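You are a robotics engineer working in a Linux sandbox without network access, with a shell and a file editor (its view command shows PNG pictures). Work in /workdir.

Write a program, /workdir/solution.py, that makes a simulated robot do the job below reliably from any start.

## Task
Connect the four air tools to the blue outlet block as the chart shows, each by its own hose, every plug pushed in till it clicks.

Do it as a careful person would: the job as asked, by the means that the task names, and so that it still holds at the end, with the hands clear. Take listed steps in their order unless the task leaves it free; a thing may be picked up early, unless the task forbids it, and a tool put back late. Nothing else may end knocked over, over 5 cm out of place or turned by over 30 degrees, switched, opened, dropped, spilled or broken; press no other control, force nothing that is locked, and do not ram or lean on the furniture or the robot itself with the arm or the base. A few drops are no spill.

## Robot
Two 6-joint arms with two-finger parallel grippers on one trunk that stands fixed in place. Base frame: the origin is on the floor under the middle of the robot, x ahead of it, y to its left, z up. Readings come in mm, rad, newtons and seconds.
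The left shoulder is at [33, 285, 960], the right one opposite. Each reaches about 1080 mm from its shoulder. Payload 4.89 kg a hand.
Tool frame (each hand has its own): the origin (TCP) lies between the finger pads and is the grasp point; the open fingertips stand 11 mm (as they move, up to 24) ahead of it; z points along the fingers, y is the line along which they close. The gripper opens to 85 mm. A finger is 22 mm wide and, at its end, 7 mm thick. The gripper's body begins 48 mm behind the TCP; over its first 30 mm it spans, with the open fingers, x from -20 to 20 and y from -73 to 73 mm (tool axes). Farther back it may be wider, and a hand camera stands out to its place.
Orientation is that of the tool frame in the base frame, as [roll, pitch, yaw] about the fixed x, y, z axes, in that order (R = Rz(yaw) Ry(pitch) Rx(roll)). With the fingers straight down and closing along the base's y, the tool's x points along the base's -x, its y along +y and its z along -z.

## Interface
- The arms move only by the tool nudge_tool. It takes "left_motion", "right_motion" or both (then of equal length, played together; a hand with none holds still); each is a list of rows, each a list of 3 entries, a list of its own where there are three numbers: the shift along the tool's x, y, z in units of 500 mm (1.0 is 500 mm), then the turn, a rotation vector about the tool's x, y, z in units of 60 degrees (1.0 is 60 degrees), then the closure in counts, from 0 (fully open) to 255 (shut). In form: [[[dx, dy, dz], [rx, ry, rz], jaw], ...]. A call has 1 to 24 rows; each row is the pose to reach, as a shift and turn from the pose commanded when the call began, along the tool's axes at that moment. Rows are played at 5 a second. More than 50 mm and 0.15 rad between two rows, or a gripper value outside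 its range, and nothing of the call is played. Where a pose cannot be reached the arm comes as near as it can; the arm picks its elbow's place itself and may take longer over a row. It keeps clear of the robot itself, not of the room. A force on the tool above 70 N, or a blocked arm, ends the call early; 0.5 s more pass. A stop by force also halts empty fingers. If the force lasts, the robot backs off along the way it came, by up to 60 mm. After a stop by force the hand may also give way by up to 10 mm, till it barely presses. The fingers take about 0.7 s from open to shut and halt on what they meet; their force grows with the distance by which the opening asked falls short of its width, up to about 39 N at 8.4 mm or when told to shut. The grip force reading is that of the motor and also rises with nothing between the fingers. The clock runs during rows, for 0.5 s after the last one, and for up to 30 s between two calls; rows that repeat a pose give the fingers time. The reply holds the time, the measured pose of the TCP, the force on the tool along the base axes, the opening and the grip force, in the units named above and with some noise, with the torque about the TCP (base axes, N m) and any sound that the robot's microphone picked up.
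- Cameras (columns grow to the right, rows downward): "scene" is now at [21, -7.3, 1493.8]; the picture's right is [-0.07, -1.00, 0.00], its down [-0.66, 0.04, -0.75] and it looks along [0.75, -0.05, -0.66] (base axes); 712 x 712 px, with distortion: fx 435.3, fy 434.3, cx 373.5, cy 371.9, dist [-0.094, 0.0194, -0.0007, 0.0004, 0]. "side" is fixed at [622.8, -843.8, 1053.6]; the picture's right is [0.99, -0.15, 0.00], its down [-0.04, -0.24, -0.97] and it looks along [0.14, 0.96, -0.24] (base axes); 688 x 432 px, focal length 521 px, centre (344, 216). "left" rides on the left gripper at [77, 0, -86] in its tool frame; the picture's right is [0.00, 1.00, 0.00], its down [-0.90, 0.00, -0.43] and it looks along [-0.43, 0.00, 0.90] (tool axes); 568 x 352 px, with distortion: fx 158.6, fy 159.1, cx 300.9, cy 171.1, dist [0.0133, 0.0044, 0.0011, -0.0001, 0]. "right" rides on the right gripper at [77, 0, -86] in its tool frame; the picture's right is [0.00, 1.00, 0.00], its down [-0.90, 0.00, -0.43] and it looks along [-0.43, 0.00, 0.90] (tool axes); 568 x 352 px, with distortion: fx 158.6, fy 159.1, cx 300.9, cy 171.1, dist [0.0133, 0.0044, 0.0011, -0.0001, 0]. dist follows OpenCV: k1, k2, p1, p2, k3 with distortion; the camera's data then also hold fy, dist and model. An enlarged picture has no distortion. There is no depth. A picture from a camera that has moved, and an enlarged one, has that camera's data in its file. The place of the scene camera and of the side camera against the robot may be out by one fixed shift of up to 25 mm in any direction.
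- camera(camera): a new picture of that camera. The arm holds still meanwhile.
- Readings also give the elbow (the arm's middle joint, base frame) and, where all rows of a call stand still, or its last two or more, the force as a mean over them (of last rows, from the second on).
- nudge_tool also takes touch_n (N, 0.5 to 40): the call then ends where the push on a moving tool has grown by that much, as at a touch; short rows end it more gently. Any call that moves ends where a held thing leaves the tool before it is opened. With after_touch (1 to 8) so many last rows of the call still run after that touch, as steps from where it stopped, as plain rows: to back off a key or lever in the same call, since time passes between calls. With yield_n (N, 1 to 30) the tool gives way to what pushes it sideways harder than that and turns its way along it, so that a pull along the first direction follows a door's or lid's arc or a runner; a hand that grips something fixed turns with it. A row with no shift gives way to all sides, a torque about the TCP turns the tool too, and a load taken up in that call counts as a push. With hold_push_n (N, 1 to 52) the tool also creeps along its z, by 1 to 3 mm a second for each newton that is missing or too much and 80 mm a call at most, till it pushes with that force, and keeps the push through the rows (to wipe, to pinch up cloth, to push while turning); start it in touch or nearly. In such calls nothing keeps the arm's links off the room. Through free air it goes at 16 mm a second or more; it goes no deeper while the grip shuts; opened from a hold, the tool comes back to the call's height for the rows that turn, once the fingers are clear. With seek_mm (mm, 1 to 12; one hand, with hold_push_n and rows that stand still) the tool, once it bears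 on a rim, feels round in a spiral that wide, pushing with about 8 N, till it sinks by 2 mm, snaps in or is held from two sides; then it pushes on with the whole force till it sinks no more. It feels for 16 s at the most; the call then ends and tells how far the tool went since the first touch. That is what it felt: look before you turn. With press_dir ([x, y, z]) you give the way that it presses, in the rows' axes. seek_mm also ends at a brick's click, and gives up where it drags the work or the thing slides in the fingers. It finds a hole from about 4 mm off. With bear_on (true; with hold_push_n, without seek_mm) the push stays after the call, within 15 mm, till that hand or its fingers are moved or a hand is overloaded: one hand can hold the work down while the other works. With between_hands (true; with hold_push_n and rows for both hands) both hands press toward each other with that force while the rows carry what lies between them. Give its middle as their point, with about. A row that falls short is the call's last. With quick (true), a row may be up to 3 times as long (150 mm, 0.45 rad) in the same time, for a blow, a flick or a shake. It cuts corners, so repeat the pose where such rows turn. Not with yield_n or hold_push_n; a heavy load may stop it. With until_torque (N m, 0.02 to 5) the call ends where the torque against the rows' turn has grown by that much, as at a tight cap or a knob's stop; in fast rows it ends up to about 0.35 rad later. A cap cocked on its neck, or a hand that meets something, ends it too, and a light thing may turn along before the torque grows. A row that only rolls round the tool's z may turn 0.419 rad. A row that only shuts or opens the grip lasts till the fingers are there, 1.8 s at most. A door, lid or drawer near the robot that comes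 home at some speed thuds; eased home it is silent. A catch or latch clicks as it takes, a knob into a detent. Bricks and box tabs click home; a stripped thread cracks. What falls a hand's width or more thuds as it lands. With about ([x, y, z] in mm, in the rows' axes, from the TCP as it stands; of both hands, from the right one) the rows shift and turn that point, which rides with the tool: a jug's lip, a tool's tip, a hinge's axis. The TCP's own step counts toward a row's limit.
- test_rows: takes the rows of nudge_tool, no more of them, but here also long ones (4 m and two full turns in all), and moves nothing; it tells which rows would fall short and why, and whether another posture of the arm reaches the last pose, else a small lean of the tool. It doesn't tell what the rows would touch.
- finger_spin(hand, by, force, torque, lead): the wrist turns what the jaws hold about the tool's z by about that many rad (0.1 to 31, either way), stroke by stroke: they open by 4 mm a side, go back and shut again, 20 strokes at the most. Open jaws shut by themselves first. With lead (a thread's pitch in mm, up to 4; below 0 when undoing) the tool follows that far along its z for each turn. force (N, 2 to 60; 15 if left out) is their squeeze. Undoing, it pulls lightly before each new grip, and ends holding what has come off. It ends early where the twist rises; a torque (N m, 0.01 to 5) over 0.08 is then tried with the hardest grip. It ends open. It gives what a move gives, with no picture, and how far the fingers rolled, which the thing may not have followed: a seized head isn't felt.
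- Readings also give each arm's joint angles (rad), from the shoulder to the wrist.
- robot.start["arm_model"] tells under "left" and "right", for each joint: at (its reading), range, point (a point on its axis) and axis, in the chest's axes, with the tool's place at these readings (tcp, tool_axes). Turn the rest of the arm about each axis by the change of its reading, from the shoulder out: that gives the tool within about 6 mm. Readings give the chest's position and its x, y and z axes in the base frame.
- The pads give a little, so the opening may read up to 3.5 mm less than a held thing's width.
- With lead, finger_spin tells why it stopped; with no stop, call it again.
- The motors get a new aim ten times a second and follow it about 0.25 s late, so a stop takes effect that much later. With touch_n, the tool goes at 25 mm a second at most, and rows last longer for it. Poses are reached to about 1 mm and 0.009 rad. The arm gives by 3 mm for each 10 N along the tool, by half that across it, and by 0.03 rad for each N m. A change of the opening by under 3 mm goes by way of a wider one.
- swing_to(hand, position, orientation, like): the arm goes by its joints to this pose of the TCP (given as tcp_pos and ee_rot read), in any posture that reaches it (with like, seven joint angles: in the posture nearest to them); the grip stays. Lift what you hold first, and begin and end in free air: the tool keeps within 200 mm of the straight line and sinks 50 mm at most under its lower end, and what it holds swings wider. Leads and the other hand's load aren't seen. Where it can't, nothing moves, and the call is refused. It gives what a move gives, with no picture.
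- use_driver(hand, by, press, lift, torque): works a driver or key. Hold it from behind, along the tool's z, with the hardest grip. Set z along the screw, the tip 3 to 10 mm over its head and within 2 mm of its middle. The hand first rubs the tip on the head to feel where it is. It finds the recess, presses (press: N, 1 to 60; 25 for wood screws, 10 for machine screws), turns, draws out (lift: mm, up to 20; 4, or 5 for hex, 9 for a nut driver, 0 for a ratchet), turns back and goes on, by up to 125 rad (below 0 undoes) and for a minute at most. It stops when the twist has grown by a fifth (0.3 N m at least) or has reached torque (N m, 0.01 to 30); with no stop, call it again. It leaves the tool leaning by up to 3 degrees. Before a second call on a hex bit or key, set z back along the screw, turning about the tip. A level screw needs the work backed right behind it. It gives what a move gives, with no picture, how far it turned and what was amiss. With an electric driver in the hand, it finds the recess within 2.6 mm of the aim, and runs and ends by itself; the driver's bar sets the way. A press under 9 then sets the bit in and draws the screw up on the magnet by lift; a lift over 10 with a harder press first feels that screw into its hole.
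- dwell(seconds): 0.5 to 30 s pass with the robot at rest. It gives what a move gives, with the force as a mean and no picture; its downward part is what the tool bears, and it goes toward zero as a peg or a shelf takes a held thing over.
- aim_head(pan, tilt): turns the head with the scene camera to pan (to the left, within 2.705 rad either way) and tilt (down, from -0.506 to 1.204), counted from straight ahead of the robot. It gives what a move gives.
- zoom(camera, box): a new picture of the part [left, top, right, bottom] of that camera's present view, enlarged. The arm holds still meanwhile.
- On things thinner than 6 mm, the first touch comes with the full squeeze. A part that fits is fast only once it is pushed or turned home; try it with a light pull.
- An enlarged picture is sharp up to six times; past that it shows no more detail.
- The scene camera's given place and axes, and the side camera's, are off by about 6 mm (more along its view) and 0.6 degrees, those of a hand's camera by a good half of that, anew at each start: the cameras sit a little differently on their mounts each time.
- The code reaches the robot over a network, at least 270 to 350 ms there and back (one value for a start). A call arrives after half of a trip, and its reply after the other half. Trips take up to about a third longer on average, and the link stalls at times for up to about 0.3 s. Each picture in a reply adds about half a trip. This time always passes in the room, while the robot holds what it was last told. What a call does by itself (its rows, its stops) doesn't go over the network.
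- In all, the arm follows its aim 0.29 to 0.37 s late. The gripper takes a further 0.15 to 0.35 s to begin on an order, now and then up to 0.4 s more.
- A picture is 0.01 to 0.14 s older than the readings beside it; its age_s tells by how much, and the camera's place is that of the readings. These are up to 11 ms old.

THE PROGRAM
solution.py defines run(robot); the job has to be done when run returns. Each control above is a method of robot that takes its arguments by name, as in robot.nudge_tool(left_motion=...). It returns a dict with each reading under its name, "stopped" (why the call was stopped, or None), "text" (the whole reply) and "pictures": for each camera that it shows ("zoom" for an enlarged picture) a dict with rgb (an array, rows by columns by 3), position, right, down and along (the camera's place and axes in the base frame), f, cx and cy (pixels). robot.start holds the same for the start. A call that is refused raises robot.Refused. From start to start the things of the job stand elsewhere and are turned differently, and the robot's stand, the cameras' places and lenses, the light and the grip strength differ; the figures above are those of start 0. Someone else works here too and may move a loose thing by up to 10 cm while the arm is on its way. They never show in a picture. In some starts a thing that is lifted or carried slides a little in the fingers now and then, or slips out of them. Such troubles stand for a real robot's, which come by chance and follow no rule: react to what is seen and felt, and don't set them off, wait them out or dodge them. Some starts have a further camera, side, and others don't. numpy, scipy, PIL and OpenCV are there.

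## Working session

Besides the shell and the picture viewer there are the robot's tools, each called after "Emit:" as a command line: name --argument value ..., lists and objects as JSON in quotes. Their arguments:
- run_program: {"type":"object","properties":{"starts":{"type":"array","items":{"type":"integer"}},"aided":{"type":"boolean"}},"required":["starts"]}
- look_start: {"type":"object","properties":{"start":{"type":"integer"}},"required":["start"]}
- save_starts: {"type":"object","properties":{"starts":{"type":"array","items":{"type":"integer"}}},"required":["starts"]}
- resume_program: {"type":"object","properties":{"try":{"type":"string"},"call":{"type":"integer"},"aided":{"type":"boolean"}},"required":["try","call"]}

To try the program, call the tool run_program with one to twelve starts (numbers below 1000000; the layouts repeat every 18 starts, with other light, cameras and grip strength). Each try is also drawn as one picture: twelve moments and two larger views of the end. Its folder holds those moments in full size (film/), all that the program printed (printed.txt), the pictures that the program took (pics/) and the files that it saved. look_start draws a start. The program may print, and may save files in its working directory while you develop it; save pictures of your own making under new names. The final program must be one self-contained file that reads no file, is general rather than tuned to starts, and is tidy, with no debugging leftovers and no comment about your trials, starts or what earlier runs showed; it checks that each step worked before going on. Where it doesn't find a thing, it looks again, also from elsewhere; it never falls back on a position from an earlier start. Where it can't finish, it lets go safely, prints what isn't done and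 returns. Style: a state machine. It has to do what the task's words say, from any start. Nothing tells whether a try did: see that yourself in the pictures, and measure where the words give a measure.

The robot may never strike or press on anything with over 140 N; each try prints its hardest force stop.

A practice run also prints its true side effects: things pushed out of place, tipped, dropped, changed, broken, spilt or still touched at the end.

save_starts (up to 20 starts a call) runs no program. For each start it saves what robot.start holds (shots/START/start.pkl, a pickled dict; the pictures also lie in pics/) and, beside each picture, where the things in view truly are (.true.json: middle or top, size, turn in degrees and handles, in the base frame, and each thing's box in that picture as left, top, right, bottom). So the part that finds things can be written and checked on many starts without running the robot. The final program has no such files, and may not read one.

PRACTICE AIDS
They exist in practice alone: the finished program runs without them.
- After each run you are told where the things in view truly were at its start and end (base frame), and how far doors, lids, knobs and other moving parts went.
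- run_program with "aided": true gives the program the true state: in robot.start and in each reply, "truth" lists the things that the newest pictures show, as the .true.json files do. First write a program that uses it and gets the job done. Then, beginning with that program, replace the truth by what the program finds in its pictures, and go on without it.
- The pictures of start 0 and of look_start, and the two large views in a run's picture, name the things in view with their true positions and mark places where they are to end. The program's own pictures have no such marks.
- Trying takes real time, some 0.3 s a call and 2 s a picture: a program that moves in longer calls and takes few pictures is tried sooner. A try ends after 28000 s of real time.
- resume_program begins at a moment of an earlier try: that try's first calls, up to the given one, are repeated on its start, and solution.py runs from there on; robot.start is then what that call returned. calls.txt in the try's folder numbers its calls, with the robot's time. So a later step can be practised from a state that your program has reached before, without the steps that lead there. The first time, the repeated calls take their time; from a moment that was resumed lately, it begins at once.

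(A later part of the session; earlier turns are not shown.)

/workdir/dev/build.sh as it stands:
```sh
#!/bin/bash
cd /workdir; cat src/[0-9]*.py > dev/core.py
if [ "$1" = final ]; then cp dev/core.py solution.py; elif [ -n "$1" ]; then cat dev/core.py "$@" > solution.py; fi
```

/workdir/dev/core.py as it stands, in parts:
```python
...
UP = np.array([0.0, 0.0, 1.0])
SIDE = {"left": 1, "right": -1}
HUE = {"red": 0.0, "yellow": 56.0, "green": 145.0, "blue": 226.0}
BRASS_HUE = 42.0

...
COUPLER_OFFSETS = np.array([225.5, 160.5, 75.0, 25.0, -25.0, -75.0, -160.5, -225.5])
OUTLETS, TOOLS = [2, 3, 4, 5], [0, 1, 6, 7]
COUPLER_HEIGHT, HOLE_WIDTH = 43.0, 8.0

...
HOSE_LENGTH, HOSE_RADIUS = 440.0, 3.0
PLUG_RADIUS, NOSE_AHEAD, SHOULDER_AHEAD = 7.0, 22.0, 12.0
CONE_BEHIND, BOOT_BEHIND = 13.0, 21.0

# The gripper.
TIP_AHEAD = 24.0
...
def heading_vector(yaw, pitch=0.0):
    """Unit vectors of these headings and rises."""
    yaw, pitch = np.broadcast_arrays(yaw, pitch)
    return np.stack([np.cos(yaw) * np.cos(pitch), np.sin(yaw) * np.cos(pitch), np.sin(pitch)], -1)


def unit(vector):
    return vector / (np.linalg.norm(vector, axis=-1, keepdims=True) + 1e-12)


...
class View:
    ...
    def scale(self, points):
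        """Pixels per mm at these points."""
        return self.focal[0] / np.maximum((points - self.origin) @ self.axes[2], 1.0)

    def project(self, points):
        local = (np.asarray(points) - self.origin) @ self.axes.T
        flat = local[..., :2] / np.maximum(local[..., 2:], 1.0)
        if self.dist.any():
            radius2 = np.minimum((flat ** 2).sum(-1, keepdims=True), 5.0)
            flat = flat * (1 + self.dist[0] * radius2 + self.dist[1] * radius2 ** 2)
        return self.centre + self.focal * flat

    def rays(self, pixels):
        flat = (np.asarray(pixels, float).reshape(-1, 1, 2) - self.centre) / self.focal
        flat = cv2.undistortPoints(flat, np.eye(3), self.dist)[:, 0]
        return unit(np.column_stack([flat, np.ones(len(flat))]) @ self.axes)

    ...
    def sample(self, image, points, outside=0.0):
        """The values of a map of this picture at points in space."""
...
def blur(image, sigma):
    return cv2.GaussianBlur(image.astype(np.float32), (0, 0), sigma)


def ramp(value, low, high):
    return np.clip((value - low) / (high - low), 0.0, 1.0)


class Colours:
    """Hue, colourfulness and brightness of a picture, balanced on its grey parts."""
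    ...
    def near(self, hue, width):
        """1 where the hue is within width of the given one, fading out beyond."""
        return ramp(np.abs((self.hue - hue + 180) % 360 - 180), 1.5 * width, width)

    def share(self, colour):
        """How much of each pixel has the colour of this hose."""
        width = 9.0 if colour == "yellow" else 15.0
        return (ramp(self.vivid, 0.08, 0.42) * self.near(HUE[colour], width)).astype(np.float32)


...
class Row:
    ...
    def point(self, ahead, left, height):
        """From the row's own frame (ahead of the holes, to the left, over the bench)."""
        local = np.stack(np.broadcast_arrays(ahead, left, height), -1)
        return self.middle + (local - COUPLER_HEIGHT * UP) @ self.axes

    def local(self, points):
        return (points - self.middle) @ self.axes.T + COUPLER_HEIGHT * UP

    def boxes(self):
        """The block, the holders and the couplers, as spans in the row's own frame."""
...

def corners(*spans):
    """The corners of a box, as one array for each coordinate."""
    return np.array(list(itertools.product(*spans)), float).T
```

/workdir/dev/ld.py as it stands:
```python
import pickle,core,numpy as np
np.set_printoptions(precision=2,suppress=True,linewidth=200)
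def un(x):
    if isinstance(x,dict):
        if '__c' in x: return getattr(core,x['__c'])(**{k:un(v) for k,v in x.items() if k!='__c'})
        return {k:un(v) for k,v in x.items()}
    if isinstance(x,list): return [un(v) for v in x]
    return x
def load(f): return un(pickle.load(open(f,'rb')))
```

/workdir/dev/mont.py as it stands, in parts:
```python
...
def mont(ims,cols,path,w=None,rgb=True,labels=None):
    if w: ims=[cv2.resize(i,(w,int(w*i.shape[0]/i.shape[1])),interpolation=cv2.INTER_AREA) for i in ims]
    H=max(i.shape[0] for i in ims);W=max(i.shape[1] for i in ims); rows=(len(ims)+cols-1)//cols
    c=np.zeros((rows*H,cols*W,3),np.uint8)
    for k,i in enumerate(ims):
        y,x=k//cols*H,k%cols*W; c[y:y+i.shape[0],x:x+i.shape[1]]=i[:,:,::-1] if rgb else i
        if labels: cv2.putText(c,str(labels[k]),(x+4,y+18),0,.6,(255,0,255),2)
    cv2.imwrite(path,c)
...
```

View /workdir/dev/a.png

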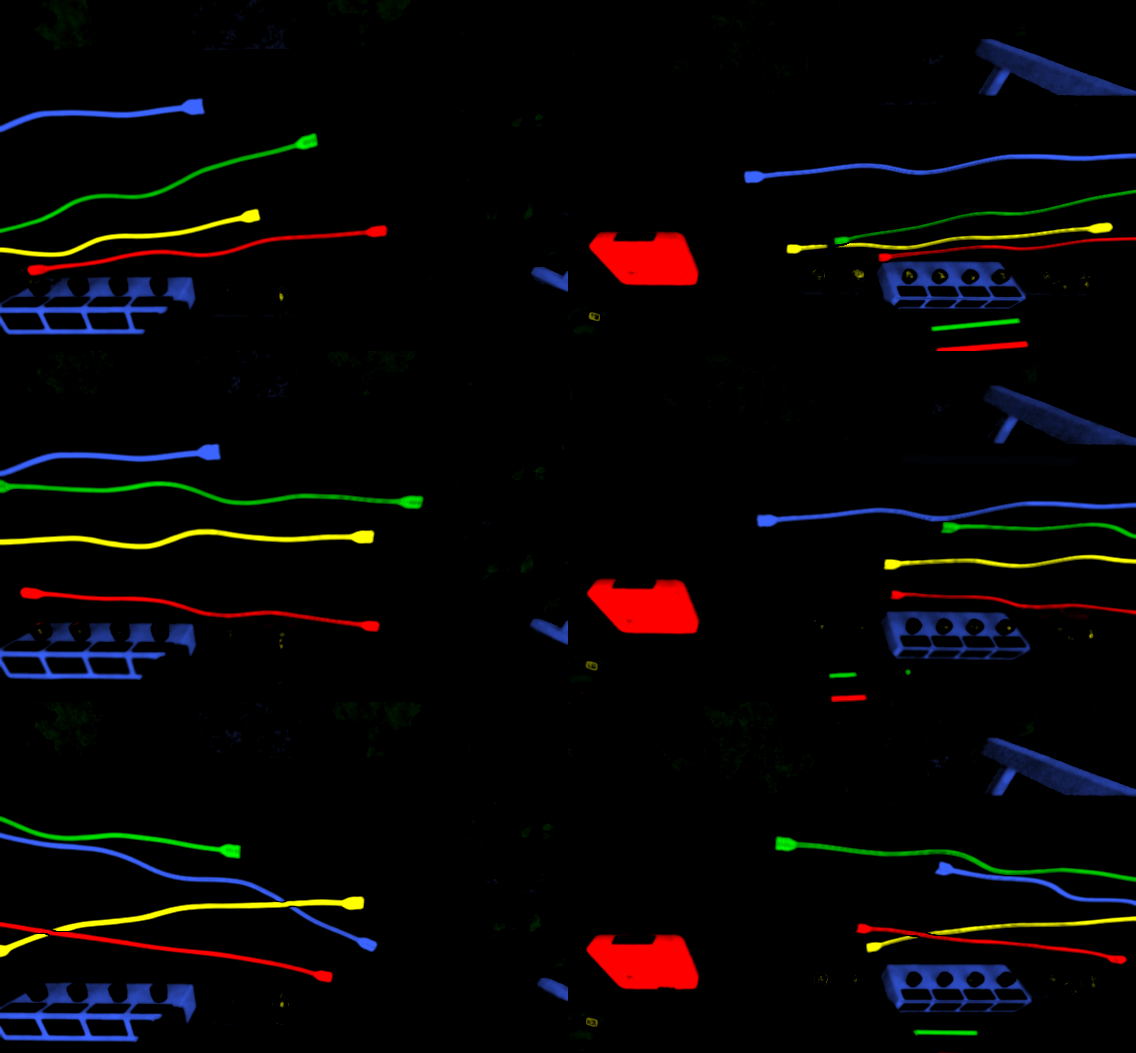

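```bash
cd /workdir/dev && cat kin.py && python - <<'EOF'
import pickle,json,numpy as np
s=pickle.load(open('../shots/0/start.pkl','rb'))
print(s.keys()); print(json.dumps(s['arm_model'])[:2500])
for k in range(18):
    import glob
    T={}
    for f in glob.glob(f'../shots/{k}/pics/*.true.json'):
        j=json.load(open(f)); j=j if isinstance(j,list) else j.get('things',j)
        for t in j: T[(t['name'],tuple(t.get('centre',())))]=t
    tray=[t for t in T.values() if 'tray' in t['name']]
    if k==0: print({t['name'] for t in T.values()})
    if not tray: print(k,'no tray'); continue
    o=np.array(tray[0]['centre'][:2])+(-5.5,510)
    print(k,o,' | '.join(c[0]+' '+' '.join('(%d,%d)'%tuple(np.array(t['centre'][:2])-o) for t in T.values() if t['name']==c+' plug') for c in ('red','yellow','green','blue')))
EOF
```

```text
import numpy as np, pickle
from scipy.spatial.transform import Rotation as Rot
def tool_R(psi,t):
    n=np.array([np.cos(psi),np.sin(psi),0]); z=n*np.sin(t)-np.array([0,0,1.])*np.cos(t); y=np.array([-np.sin(psi),np.cos(psi),0])
    return np.column_stack([np.cross(y,z),y,z])
class Arm:
    def __init__(s,m,chest):
        s.at=np.array(m['at']); s.rng=np.array(m['range']); s.pt=np.array(m['point'])+chest; s.ax=np.array(m['axis']); s.tcp=np.array(m['tcp'])+chest; s.R=np.array(m['tool_axes']).T
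    def fk(s,q):
        R=np.eye(3); t=np.zeros(3); P=[];A=[]
        for i in range(7):
            P.append(R@s.pt[i]+t); A.append(R@s.ax[i])
            Ri=Rot.from_rotvec(s.ax[i]*(q[i]-s.at[i])).as_matrix()
            t=R@(s.pt[i]-Ri@s.pt[i])+t; R=R@Ri
        return R@s.tcp+t,R@s.R,np.array(P),np.array(A)
    def ik(s,p,R,q0):
        q=q0.copy()
        for it in range(200):
            pp,RR,P,A=s.fk(q)
            e=np.r_[p-pp,300*Rot.from_matrix(R@RR.T).as_rotvec()]
            if np.linalg.norm(e)<.05: break
            J=np.vstack([np.cross(A,pp-P).T,300*A.T])
            dq=J.T@np.linalg.solve(J@J.T+100*np.eye(6),e)
            dq*=min(1,.2/np.abs(dq).max())
            q=np.clip(q+dq,s.rng[:,0],s.rng[:,1])
        return q,np.linalg.norm(e)
if __name__=='__main__':
    d=pickle.load(open('shots/0/start.pkl','rb'))
    L=Arm(d['arm_model']['left'],np.array(d['chest position']))
    np.set_printoptions(precision=2,suppress=True,linewidth=200)
    for name,psi,z in (('insert',0,795),('pick out',np.pi/2,765),('pick in',-np.pi/2,765)):
      for t in (0,10,20,30,40):
        row=[]
        for y in (450,400,300,200,100,0,-100,-200):
            xm=0;q=L.at.copy()
            for x in range(700,1100,10):
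                q2,e=L.ik(np.array([x,y,z]),tool_R(psi,np.radians(t)),q)
                if e>.5 or q2[3]<0.2: break
                q=q2;xm=x
            row.append(xm)
        print(name,t,row,q)
dict_keys(['stopped', 'text', 'time_s', 'left_tcp_pos', 'left_ee_rot', 'left_force', 'left_wrist_torque', 'left_finger_gap', 'left_gripper_force', 'left_joint angles', 'left_elbow', 'right_tcp_pos', 'right_ee_rot', 'right_force', 'right_wrist_torque', 'right_finger_gap', 'right_gripper_force', 'right_joint angles', 'right_elbow', 'chest position', 'chest axes', 'head pan, tilt', 'pictures', 'arm_model'])
{"left": {"at": [0.19862, 0.03368, 0.0, 1.64462, 1.67831, 1.57062, 0.19844], "range": [[-2.96706, 2.96706], [-1.65806, 1.95477], [0.0, 0.0], [0.03491, 2.86234], [-1.15192, 4.76475], [-2.96706, 2.96706], [-3.05433, 3.05433]], "point": [[60.0, 420.0, 0.0], [32.8, 284.7, 0.0], [32.8, 284.7, 0.0], [72.6, 410.3, 424.8], [454.7, 333.4, 382.7], [429.6, 208.9, 382.7], [527.7, 189.2, 282.7]], "axis": [[0.0, 0.0, -1.0], [0.1973, 0.9803, 0.0], [0.0, 0.0, 0.0], [0.1973, 0.9803, 0.0], [-0.1973, -0.9803, 0.0], [0.9803, -0.1973, 0.0], [0.0, 0.0001, 1.0]], "slides": [false, false, false, false, false, false, false], "tcp": [527.7, 189.2, 140.7], "tool_axes": [[-1.0, 0.0002, 0.0], [0.0002, 1.0, -0.0001], [0.0, -0.0001, -1.0]]}, "right": {"at": [-0.11449, 0.03037, 0.0, 1.62054, 1.65091, 1.57097, -0.11414], "range": [[-2.96706, 2.96706], [-1.65806, 1.95477], [0.0, 0.0], [0.03491, 2.86234], [-1.15192, 4.76475], [-2.96706, 2.96706], [-3.05433, 3.05433]], "point": [[60.0, -420.0, 0.0], [75.8, -282.9, 0.0], [75.8, -282.9, 0.0], [73.6, -414.5, 424.8], [461.8, -459.1, 393.4], [476.3, -333.0, 393.4], [575.6, -344.4, 293.4]], "axis": [[0.0, 0.0, 1.0], [0.1142, 0.9935, 0.0], [0.0, 0.0, 0.0], [0.1142, 0.9935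, 0.0], [-0.1142, -0.9935, 0.0], [-0.9935, 0.1142, 0.0], [0.0, -0.0001, -1.0]], "slides": [false, false, false, false, false, false, false], "tcp": [575.6, -344.4, 151.4], "tool_axes": [[-1.0, 0.0003, 0.0], [0.0003, 1.0, -0.0001], [0.0, -0.0001, -1.0]]}}
{'blue air hose', 'red air hose', 'yellow air hose', 'yellow plug', 'blue plug', 'green air hose', 'red plug', 'green plug'}
0 no tray
1 no tray
2 no tray
3 [782.5 -90. ] r (63,392) (-64,-69) | y (-95,120) (18,-345) | g (-37,194) (-85,-279) | b (-186,158) (-175,-321)
4 no tray
5 no tray
6 no tray
7 no tray
8 [782.5  60. ] r (-6,221) (-45,-255) | y (-44,180) (0,-296) | g (-169,267) (-141,-212) | b (-54,342) (-30,-130)
9 no tray
10 [832.5 -40. ] r (-71,187) (-126,-290) | y (-134,192) (-28,-270) | g (-55,328) (-144,-141) | b (-113,299) (-19,-167)
11 no tray
12 no tray
13 no tray
14 no tray
15 [782.5  60. ] r (-20,286) (-20,-193) | y (-11,153) (-47,-325) | g (-158,238) (-127,-241) | b (-197,96) (-84,-368)
16 no tray
17 [882.5 -40. ] r (-108,330) (-17,-140) | y (-40,177) (-49,-303) | g (-45,311) (-155,-155) | b (-197,186) (-182,-293)
```

```bash
cd /workdir/src && python - <<'EOF'
s=open('10_head.py').read()
s=s.replace('''HUE = {"red": 0.0, "yellow": 56.0, "green": 145.0, "blue": 226.0}
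''','''HUE = {"red": 1.0, "yellow": 56.0, "green": 141.0, "blue": 225.0}
VIVID = {"red": 0.42, "yellow": 0.5, "green": 0.32, "blue": 0.43}
''')
s=s.replace("COUPLER_HEIGHT, HOLE_WIDTH = 43.0, 8.0","COUPLER_HEIGHT, HOLE_WIDTH = 44.0, 8.0")
open('10_head.py','w').write(s)
s=open('20_view.py').read()
s=s.replace("return (ramp(self.vivid, 0.08, 0.42) * self.near(HUE[colour], width)).astype(np.float32)","return (ramp(self.vivid / VIVID[colour], 0.15, 0.95) * self.near(HUE[colour], width)).astype(np.float32)")
s=s.replace('''    def rays(self, pixels):''','''    def shows(self, point, margin=8):
        pixel = self.project(point)
        return bool((pixel > margin).all() and (pixel < self.size - margin).all())

    def rays(self, pixels):''')
open('20_view.py','w').write(s)
EOF
cat > 50_hoses.py <<'EOF'
# ---------------------------------------------------------------------------------------
# Hoses and plugs
# ---------------------------------------------------------------------------------------

@dataclass
class Plug:
    """A plug's centre, the way its nose points, and how well the pictures bear that out (0 to 1)."""

    centre: np.ndarray
    yaw: float
    pitch: float = 0.0
    quality: float = 0.0

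    @property
    def axis(self):
        return heading_vector(self.yaw, self.pitch)

    @property
    def seen(self):
        return self.quality > 0.22

    def points(self):
        return self.centre + np.outer(np.linspace(-CONE_BEHIND, SHOULDER_AHEAD + 3, 8), self.axis)


@dataclass
class Hose:
    """A hose's middle line, from plugs[0] to plugs[1], and the coupler that each plug sits in, if any."""

    colour: str
    line: np.ndarray
    plugs: list
    seats: list

    def from_end(self, end):
        """The same hose, with that end first."""
        return Hose(self.colour, self.line[::-1], self.plugs[::-1], self.seats[::-1]) if end else self

    @property
    def whole(self):
        return (all(plug.seen for plug in self.plugs)
                and abs((len(self.line) - 1) * TRACE_STEP - HOSE_LENGTH - 2 * BOOT_BEHIND) < 45)


class Sight:
    """A view, with where the hoses' colours are in it."""

    def __init__(self, view):
        self.view = view
        self.colours = Colours(view.rgb)
        self.share = {colour: self.colours.share(colour) for colour in HUE}

    def odds(self, colour, row):
        """For each pixel: above 0 if it shows this hose, 0 if the hose may be hidden, else below 0."""
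        def grown(mask, width):
            return cv2.dilate(mask.astype(np.uint8), np.ones((width, width), np.uint8)) > 0

        fixtures = np.zeros(self.view.rgb.shape[:2], np.uint8)
        for box in row.boxes():
            outline = cv2.convexHull(self.view.project(row.point(*corners(*box))).round().astype(np.int32))
            cv2.fillConvexPoly(fixtures, outline, 1)
        width = 2 * round(11 * self.view.scale(row.point(-100, 0, 0))) + 1
        broad = cv2.morphologyEx((self.share[colour] > 0.3).astype(np.uint8), cv2.MORPH_OPEN, np.ones((width, width)))
        alike = grown(broad, 7) | (grown(fixtures, 5) & (colour == "blue"))
        hidden = grown(sum(self.share[other] for other in HUE if other != colour) > 0.4, 3) | (fixtures > 0)
        odds = -1.2 + 1.9 * ramp(blur(self.share[colour], 1.0), 0.0, 0.9) ** 0.6
        return np.where(alike, 0.0, np.where(hidden, np.maximum(odds, -0.1), odds)).astype(np.float32)


def fit_plug(sights, colour, guess, spread, floor):
    """The plug near guess whose boot best fills this colour's outline in the views.

    spread is how far off the guess may be: along the plug, sideways, upward, in yaw and in pitch.
    """
    along = np.tile([-1.5, -4.0, -6.5, -9.0, -11.5, -15.0, -17.0, -19.0, -24.0], 2)[:, None]
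    radius = np.interp(-along, [CONE_BEHIND, BOOT_BEHIND], [PLUG_RADIUS, HOSE_RADIUS]) * np.repeat([1, -1], 9)[:, None]
    round_rim = np.linspace(0.6, math.pi - 0.6, 7)[:, None]
    maps = [(sight.view, blur(sight.share[colour], max(0.5, 0.8 * sight.view.scale(guess.centre))))
            for sight in sights if sight.view.shows(guess.centre)]
    frame = np.array([heading_vector(guess.yaw), heading_vector(guess.yaw + math.pi / 2), UP])

    def contrast(offsets):
        centre = (guess.centre + offsets[:, :3] @ frame)[:, None]
        axis = heading_vector(guess.yaw + offsets[:, 3], guess.pitch + offsets[:, 4])[:, None]
        total = 0.0
        for view, share in maps:
            side = np.cross(axis, unit(centre - view.origin))
            sine = np.maximum(np.linalg.norm(side, axis=-1, keepdims=True), 0.4)
            side = unit(side)
            flank = centre + along * axis + radius * side
            rim = centre + PLUG_RADIUS * (np.cos(round_rim) * side + np.sin(round_rim) * np.cross(axis, side))
            soft = max(1.3, 1.3 / view.scale(guess.centre))
            for edge, outward, weight in ((flank, np.sign(radius) * side, 0.65), (rim, axis / sine, 0.35)):
                step = view.sample(share, edge - soft * outward) - view.sample(share, edge + soft * outward)
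                total += weight * step.mean(1) / len(maps)
        return total

    if not maps:
        return replace(guess, quality=0.0)
    random = np.random.default_rng(0)
    middle, cover = np.zeros(5), np.diag(np.square(spread))
    for count in (1500, 600, 400, 300, 300, 300, 300, 300):
        offsets = random.multivariate_normal(middle, cover, count)
        offsets[:, 2] = np.maximum(offsets[:, 2], floor + PLUG_RADIUS - guess.centre[2])
        best = offsets[np.argsort(0.008 * np.square(offsets / spread).sum(1) - contrast(offsets))[:30]]
        middle, cover = best.mean(0), 1.3 * np.cov(best.T) + np.diag(np.square(spread)) / 2500
    return Plug(guess.centre + middle[:3] @ frame, guess.yaw + middle[3], guess.pitch + middle[4],
                float(contrast(middle[None])[0]))


def follow(support, start, yaws, floor):
    """The smooth line from start that gathers most support, and that support (a beam search)."""
    bends = np.array(list(itertools.product([-0.4, -0.22, -0.1, 0, 0.1, 0.22, 0.4], [-0.35, -0.15, 0, 0.15, 0.35])))
    lines = np.tile(start, (len(yaws), 1, 1))
    angles, scores = np.column_stack([yaws, np.zeros(len(yaws))]), np.zeros(len(yaws))
    best, most = lines[0], 0.0
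    for _ in range(round((HOSE_LENGTH + 2 * BOOT_BEHIND + 30) / TRACE_STEP)):
        parent = np.repeat(np.arange(len(lines)), len(bends))
        last, bend = lines[parent, -1], np.tile(bends, (len(lines), 1))
        angles = angles[parent] + bend
        lowest = np.arcsin(np.clip((floor + HOSE_RADIUS - last[:, 2]) / TRACE_STEP, -0.95, 0.5))
        angles[:, 1] = np.clip(angles[:, 1], lowest, 1.2)
        tips = last + TRACE_STEP * heading_vector(*angles.T)
        scores = (scores[parent] + (support(tips) + support((tips + last) / 2)) / 2
                  - np.square(bend) @ [3.0, 4.0] - 0.002 * (tips[:, 2] - floor) - 0.15)
        order = np.argsort(-scores)[:2500]
        cells = np.round(tips[order] / 1.2).astype(np.int64) @ [1, 4000, 16000000]
        keep = order[np.sort(np.unique(cells, return_index=True)[1])[:200]]
        lines = np.concatenate([lines[parent[keep]], tips[keep, None]], axis=1)
        angles, scores = angles[keep], scores[keep]
        if scores[0] > most:
            best, most = lines[0], scores[0]
        elif scores[0] < most - 12:
            break
    return best, most


def heading_at_end(line):
    step = line[-1] - line[-min(4, len(line))]
    return math.atan2(step[1], step[0])


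def find_hose(sights, row, colour, couplers):
    """Trace one hose through the views and find its plugs; None if it isn't seen."""
    maps = [(sight.view, sight.odds(colour, row)) for sight in sights]

    def support(points):
        return sum(view.sample(odds, points) for view, odds in maps) - 3.0 * (row.local(points)[..., 0] > 110)

    seated = {}
    for coupler in couplers:
        home = Plug(row.point(-SHOULDER_AHEAD - 2, row.offsets[coupler], COUPLER_HEIGHT), row.yaw)
        plug = fit_plug(sights, colour, home, [4.0, 0.8, 0.5, 0.04, 0.04], row.bench)
        if plug.quality > 0.3:
            seated[coupler] = plug

    if seated:
        start = next(iter(seated.values())).centre
        line, _ = follow(support, start, row.yaw + math.pi + np.array([-0.05, 0.05]), row.bench)
    else:
        seeds = row.point(*np.meshgrid(np.arange(-300, 100, 2.0), np.arange(-520, 520, 2.0)), 4.0).reshape(-1, 3)
        promise, line, most = support(seeds), seeds[:1], 0.0
        for _ in range(3):
            half, _ = follow(support, seeds[promise.argmax()], np.arange(0, 2 * math.pi, 0.3), row.bench)
            found, score = follow(support, half[-1], heading_at_end(half) + math.pi + np.linspace(-0.5, 0.5, 5), row.bench)
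            line, most = (found, score) if score > most else (line, most)
            promise[cKDTree(np.vstack([half, found])).query(seeds, distance_upper_bound=20)[0] < 20] = -np.inf
            if len(line) * TRACE_STEP > HOSE_LENGTH:
                break
    if len(line) * TRACE_STEP < 120:
        return None

    plugs, seats = [], []
    for run in (line[::-1], line):
        seat = next((k for k, plug in seated.items() if math.dist(plug.centre, run[-1]) < 25 and k not in seats), None)
        guess = Plug(run[-1], heading_at_end(run))
        plugs.append(seated.get(seat) or fit_plug(sights, colour, guess, [7.0, 3.0, 4.0, 0.25, 0.12], row.bench))
        seats.append(seat)
    return Hose(colour, line, plugs, seats)


EOF
python - <<'EOF'
s=open('/workdir/src/10_head.py').read()
s=s.replace("CONE_BEHIND, BOOT_BEHIND = 13.0, 21.0\n","CONE_BEHIND, BOOT_BEHIND = 13.0, 21.0\nTRACE_STEP = 8.0\n")
s=s.replace('''def unit(vector):''','''def corners(*spans):
    """The corners of a box, as one array for each coordinate."""
    return np.array(list(itertools.product(*spans)), float).T


def unit(vector):''')
open('/workdir/src/10_head.py','w').write(s)
s=open('/workdir/src/60_body.py').read()
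s=s[:s.index('def corners(')]
open('/workdir/src/60_body.py','w').write(s)
EOF
cd ../dev && ./build.sh && cat > draw.py <<'EOF'
from core import *
BGR={'red':(255,120,255),'yellow':(255,140,0),'green':(0,80,0),'blue':(0,255,255)}
def draw(view,hoses,k=1.5):
    im=cv2.resize(view.rgb,None,fx=k,fy=k,interpolation=cv2.INTER_CUBIC)
    P=lambda p:((view.project(p)+.5)*k*16).round().astype(np.int32)
    for h in hoses:
        if h is None: continue
        cv2.polylines(im,[P(h.line)],False,BGR[h.colour],1,cv2.LINE_AA,4)
        for p,s in zip(h.plugs,h.seats): draw_plug(im,view,p,k)
    return im
def draw_plug(im,view,p,k=1):
    P=lambda p:((view.project(p)+.5)*k*16).round().astype(np.int32)
    side=unit(np.cross(p.axis,p.centre-view.origin)); near=np.cross(p.axis,side)
    o=[p.centre+a*p.axis+r*side for a,r in ((0,-7),(-CONE_BEHIND,-7),(-BOOT_BEHIND,-3),(-BOOT_BEHIND,3),(-CONE_BEHIND,7),(0,7))]+[p.centre+7*(np.cos(t)*side+np.sin(t)*near) for t in np.linspace(0,np.pi,9)]
    cv2.polylines(im,[P(np.array(o))],False,(255,255,255) if p.seen else (0,0,0),1,cv2.LINE_AA,4)
    cv2.circle(im,tuple(P(p.centre+22*p.axis).tolist()),32,(255,0,255),-1,cv2.LINE_AA,4)
EOF
cat > t4.py <<'EOF'
from ld import *
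from draw import *
from mont import mont
import time
CON={'yellow':[1,5],'blue':[4,7],'red':[0,3],'green':[2,6]}
ims=[]
for s in (18,19,20):
    D=load(f'../runs/007_start{s}/d.pkl'); row=D['row']; row.offsets=COUPLER_OFFSETS
    t=time.time(); S=[Sight(v) for h,v in D['survey']]
    H=[find_hose(S,row,c,CON[c]) for c in CON]; print(s,time.time()-t)
    for h in H:
        P=np.array([t['centre'] for t in D['truth'] if t['name']==h.colour+' plug'])
        print(h.colour,len(h.line)*8-8,h.whole,h.seats,(h.line[:,2]-740).max().round(),*['%s q%.2f p%.2f'%(min((p.centre-P),key=np.linalg.norm).round(1),p.quality,p.pitch) for p in h.plugs])
    ims+=[draw(S[k].view,H) for k in (0,3)]
mont(ims,2,'a.png')
EOF
python t4.py
```

```text
18 2.2251124382019043
yellow 488 True [None, None] 12.0 [0.7 0.3 0.7] q0.69 p-0.00 [1.8 1.3 0.7] q0.72 p0.02
blue 496 True [None, None] 24.0 [0.4 1.1 0.7] q0.76 p0.05 [1.1 0.9 1.5] q0.61 p0.03
red 488 True [None, None] 6.0 [ 0.7 -1.2  0.7] q0.75 p0.05 [0.7 1.8 0.7] q0.72 p-0.00
green 488 True [None, None] 22.0 [0.3 1.1 0.7] q0.66 p0.04 [-0.3 -0.4  1.5] q0.65 p0.05
19 2.1205379962921143
yellow 480 True [None, None] 7.0 [ 1.  -0.5  0.8] q0.58 p0.04 [-0.4  0.1  0.8] q0.73 p0.02
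blue 488 True [None, None] 25.0 [1.2 0.3 0.8] q0.70 p0.08 [0.  1.9 3.7] q0.57 p0.09
red 480 True [None, None] 7.0 [-0.8  0.7  0.8] q0.78 p0.03 [0.8 3.7 0.8] q0.66 p0.11
green 488 True [None, None] 11.0 [-0.4 -0.4  0.8] q0.76 p0.02 [ 1.4 -0.8  0.8] q0.55 p0.02
20 1.993222951889038
yellow 488 True [None, None] 16.0 [ 0.1 -0.4  0.2] q0.74 p-0.06 [0.2 0.1 0.3] q0.76 p0.04
blue 504 True [None, None] 26.0 [-0.3 -0.3  0.2] q0.78 p0.01 [-1.5 -0.1  1.1] q0.57 p-0.04
red 488 True [None, None] 14.0 [-0.3  0.2  1.1] q0.72 p-0.01 [-0.9 -0.1  0.2] q0.79 p0.01
green 496 True [None, None] 26.0 [-1.6  1.   1.3] q0.68 p-0.00 [-0.6 -0.1  0.2] q0.73 p0.05
```

View /workdir/dev/a.png

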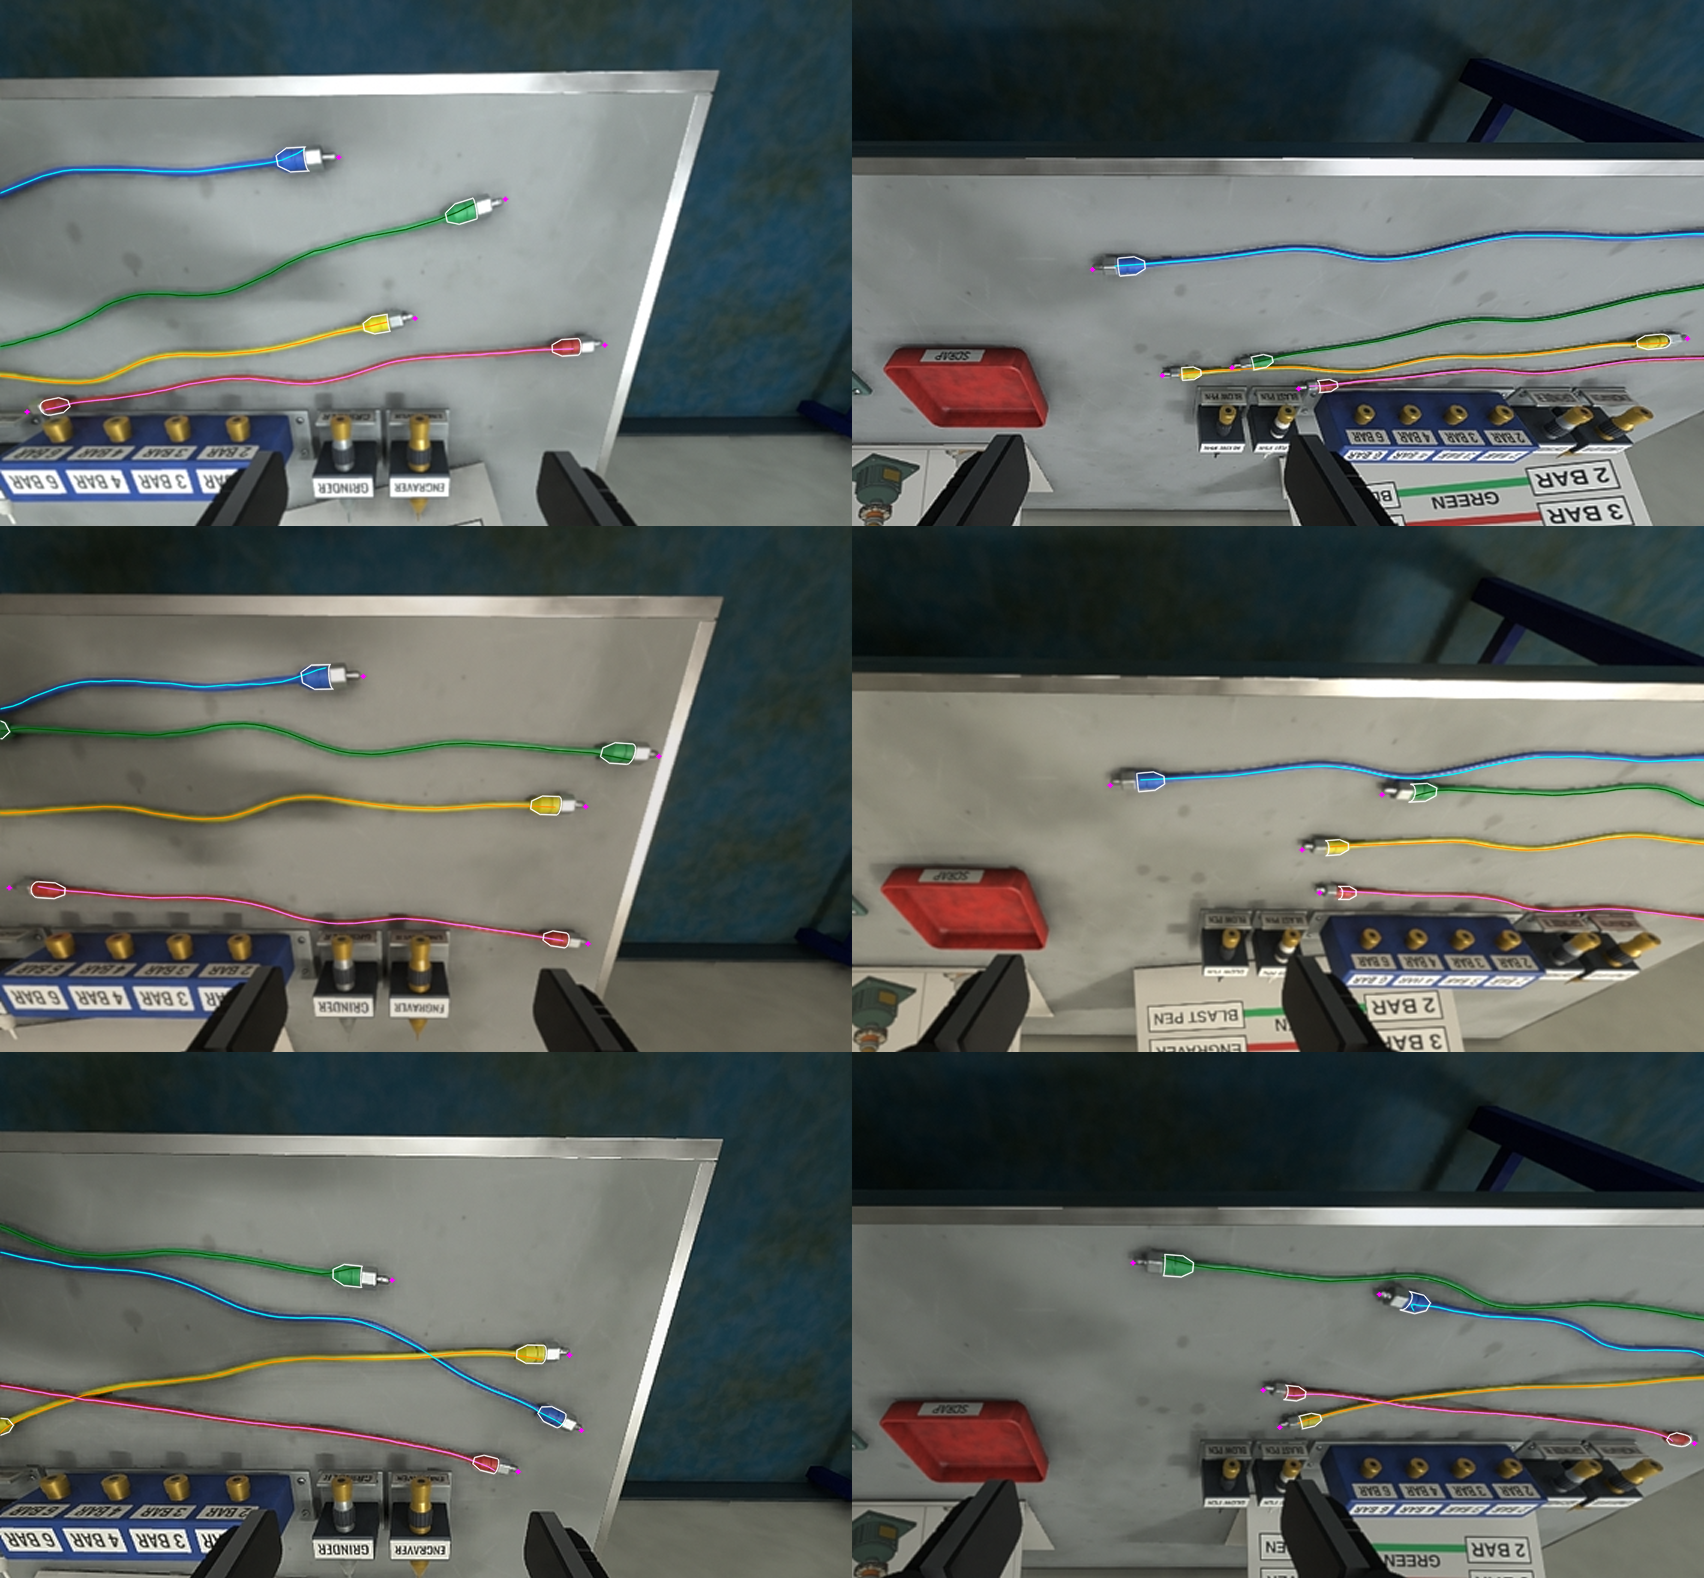

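```bash
cd /workdir/dev && cat > t5.py <<'EOF'
from ld import *
from draw import *
CON={'yellow':[1,5],'blue':[4,7],'red':[0,3],'green':[2,6]}
for s in (18,20):
    D=load(f'../runs/007_start{s}/d.pkl'); row=D['row']; row.offsets=COUPLER_OFFSETS
    S=[Sight(v) for h,v in D['survey']]
    for c in CON:
        h=find_hose(S,row,c,CON[c]); print(c,' '.join('%d'%z for z in (h.line[:,2]-740).round()))
EOF
python t5.py
```

```text
yellow 12 11 10 7 5 4 4 4 4 4 4 4 4 4 4 4 4 4 4 4 4 4 4 4 4 4 4 4 4 4 4 4 4 4 4 4 4 4 4 4 4 4 4 4 4 4 4 4 4 4 4 4 4 4 4 4 4 4 4 4 4 4
blue 4 4 4 4 4 4 4 4 4 4 4 4 4 4 4 4 4 4 4 4 4 4 4 4 4 4 4 4 4 4 4 4 4 4 4 4 4 4 4 4 4 4 4 4 4 4 4 4 4 4 4 4 4 4 4 4 4 5 7 11 15 20 24
red 4 4 4 4 4 4 4 4 4 4 4 4 4 4 4 4 4 4 4 4 4 4 4 4 4 4 4 4 4 4 4 4 4 4 4 4 4 4 4 4 4 4 4 4 4 4 4 4 4 4 4 4 4 4 4 5 6 6 6 6 5 4
green 4 4 4 4 4 4 4 4 4 4 4 4 4 4 4 4 4 4 4 4 4 4 4 4 4 4 4 4 4 4 4 4 4 4 4 4 4 4 4 4 4 4 4 4 4 4 4 4 4 4 4 4 4 4 4 4 5 6 8 12 16 22
yellow 3 3 4 6 7 7 7 7 7 7 7 7 7 7 7 7 7 8 9 10 12 13 14 15 16 16 16 15 14 13 12 10 8 6 3 3 3 3 3 3 3 3 3 3 3 3 3 3 3 3 3 3 3 3 3 3 3 3 3 3 3 3
blue 3 3 3 3 3 3 3 3 3 3 3 3 3 3 3 3 3 3 3 3 3 3 3 3 3 3 3 3 3 3 3 3 3 3 3 3 3 3 3 3 3 3 3 3 3 3 3 3 3 3 3 3 3 3 3 3 3 3 3 4 7 12 18 26
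red 14 12 10 8 7 5 5 5 5 5 5 5 7 8 9 10 11 11 11 11 11 11 11 11 10 9 8 7 5 4 3 3 3 3 3 3 3 4 6 7 8 8 8 8 8 8 8 7 6 4 3 3 3 3 4 6 7 7 6 4 3 3
green 26 23 18 13 7 3 3 3 3 3 3 3 3 3 3 3 3 3 3 3 3 3 3 3 3 3 3 3 3 3 3 3 3 3 3 3 3 3 3 3 3 3 3 3 3 3 3 3 3 3 3 3 3 3 3 3 3 3 3 3 3 3 3
```

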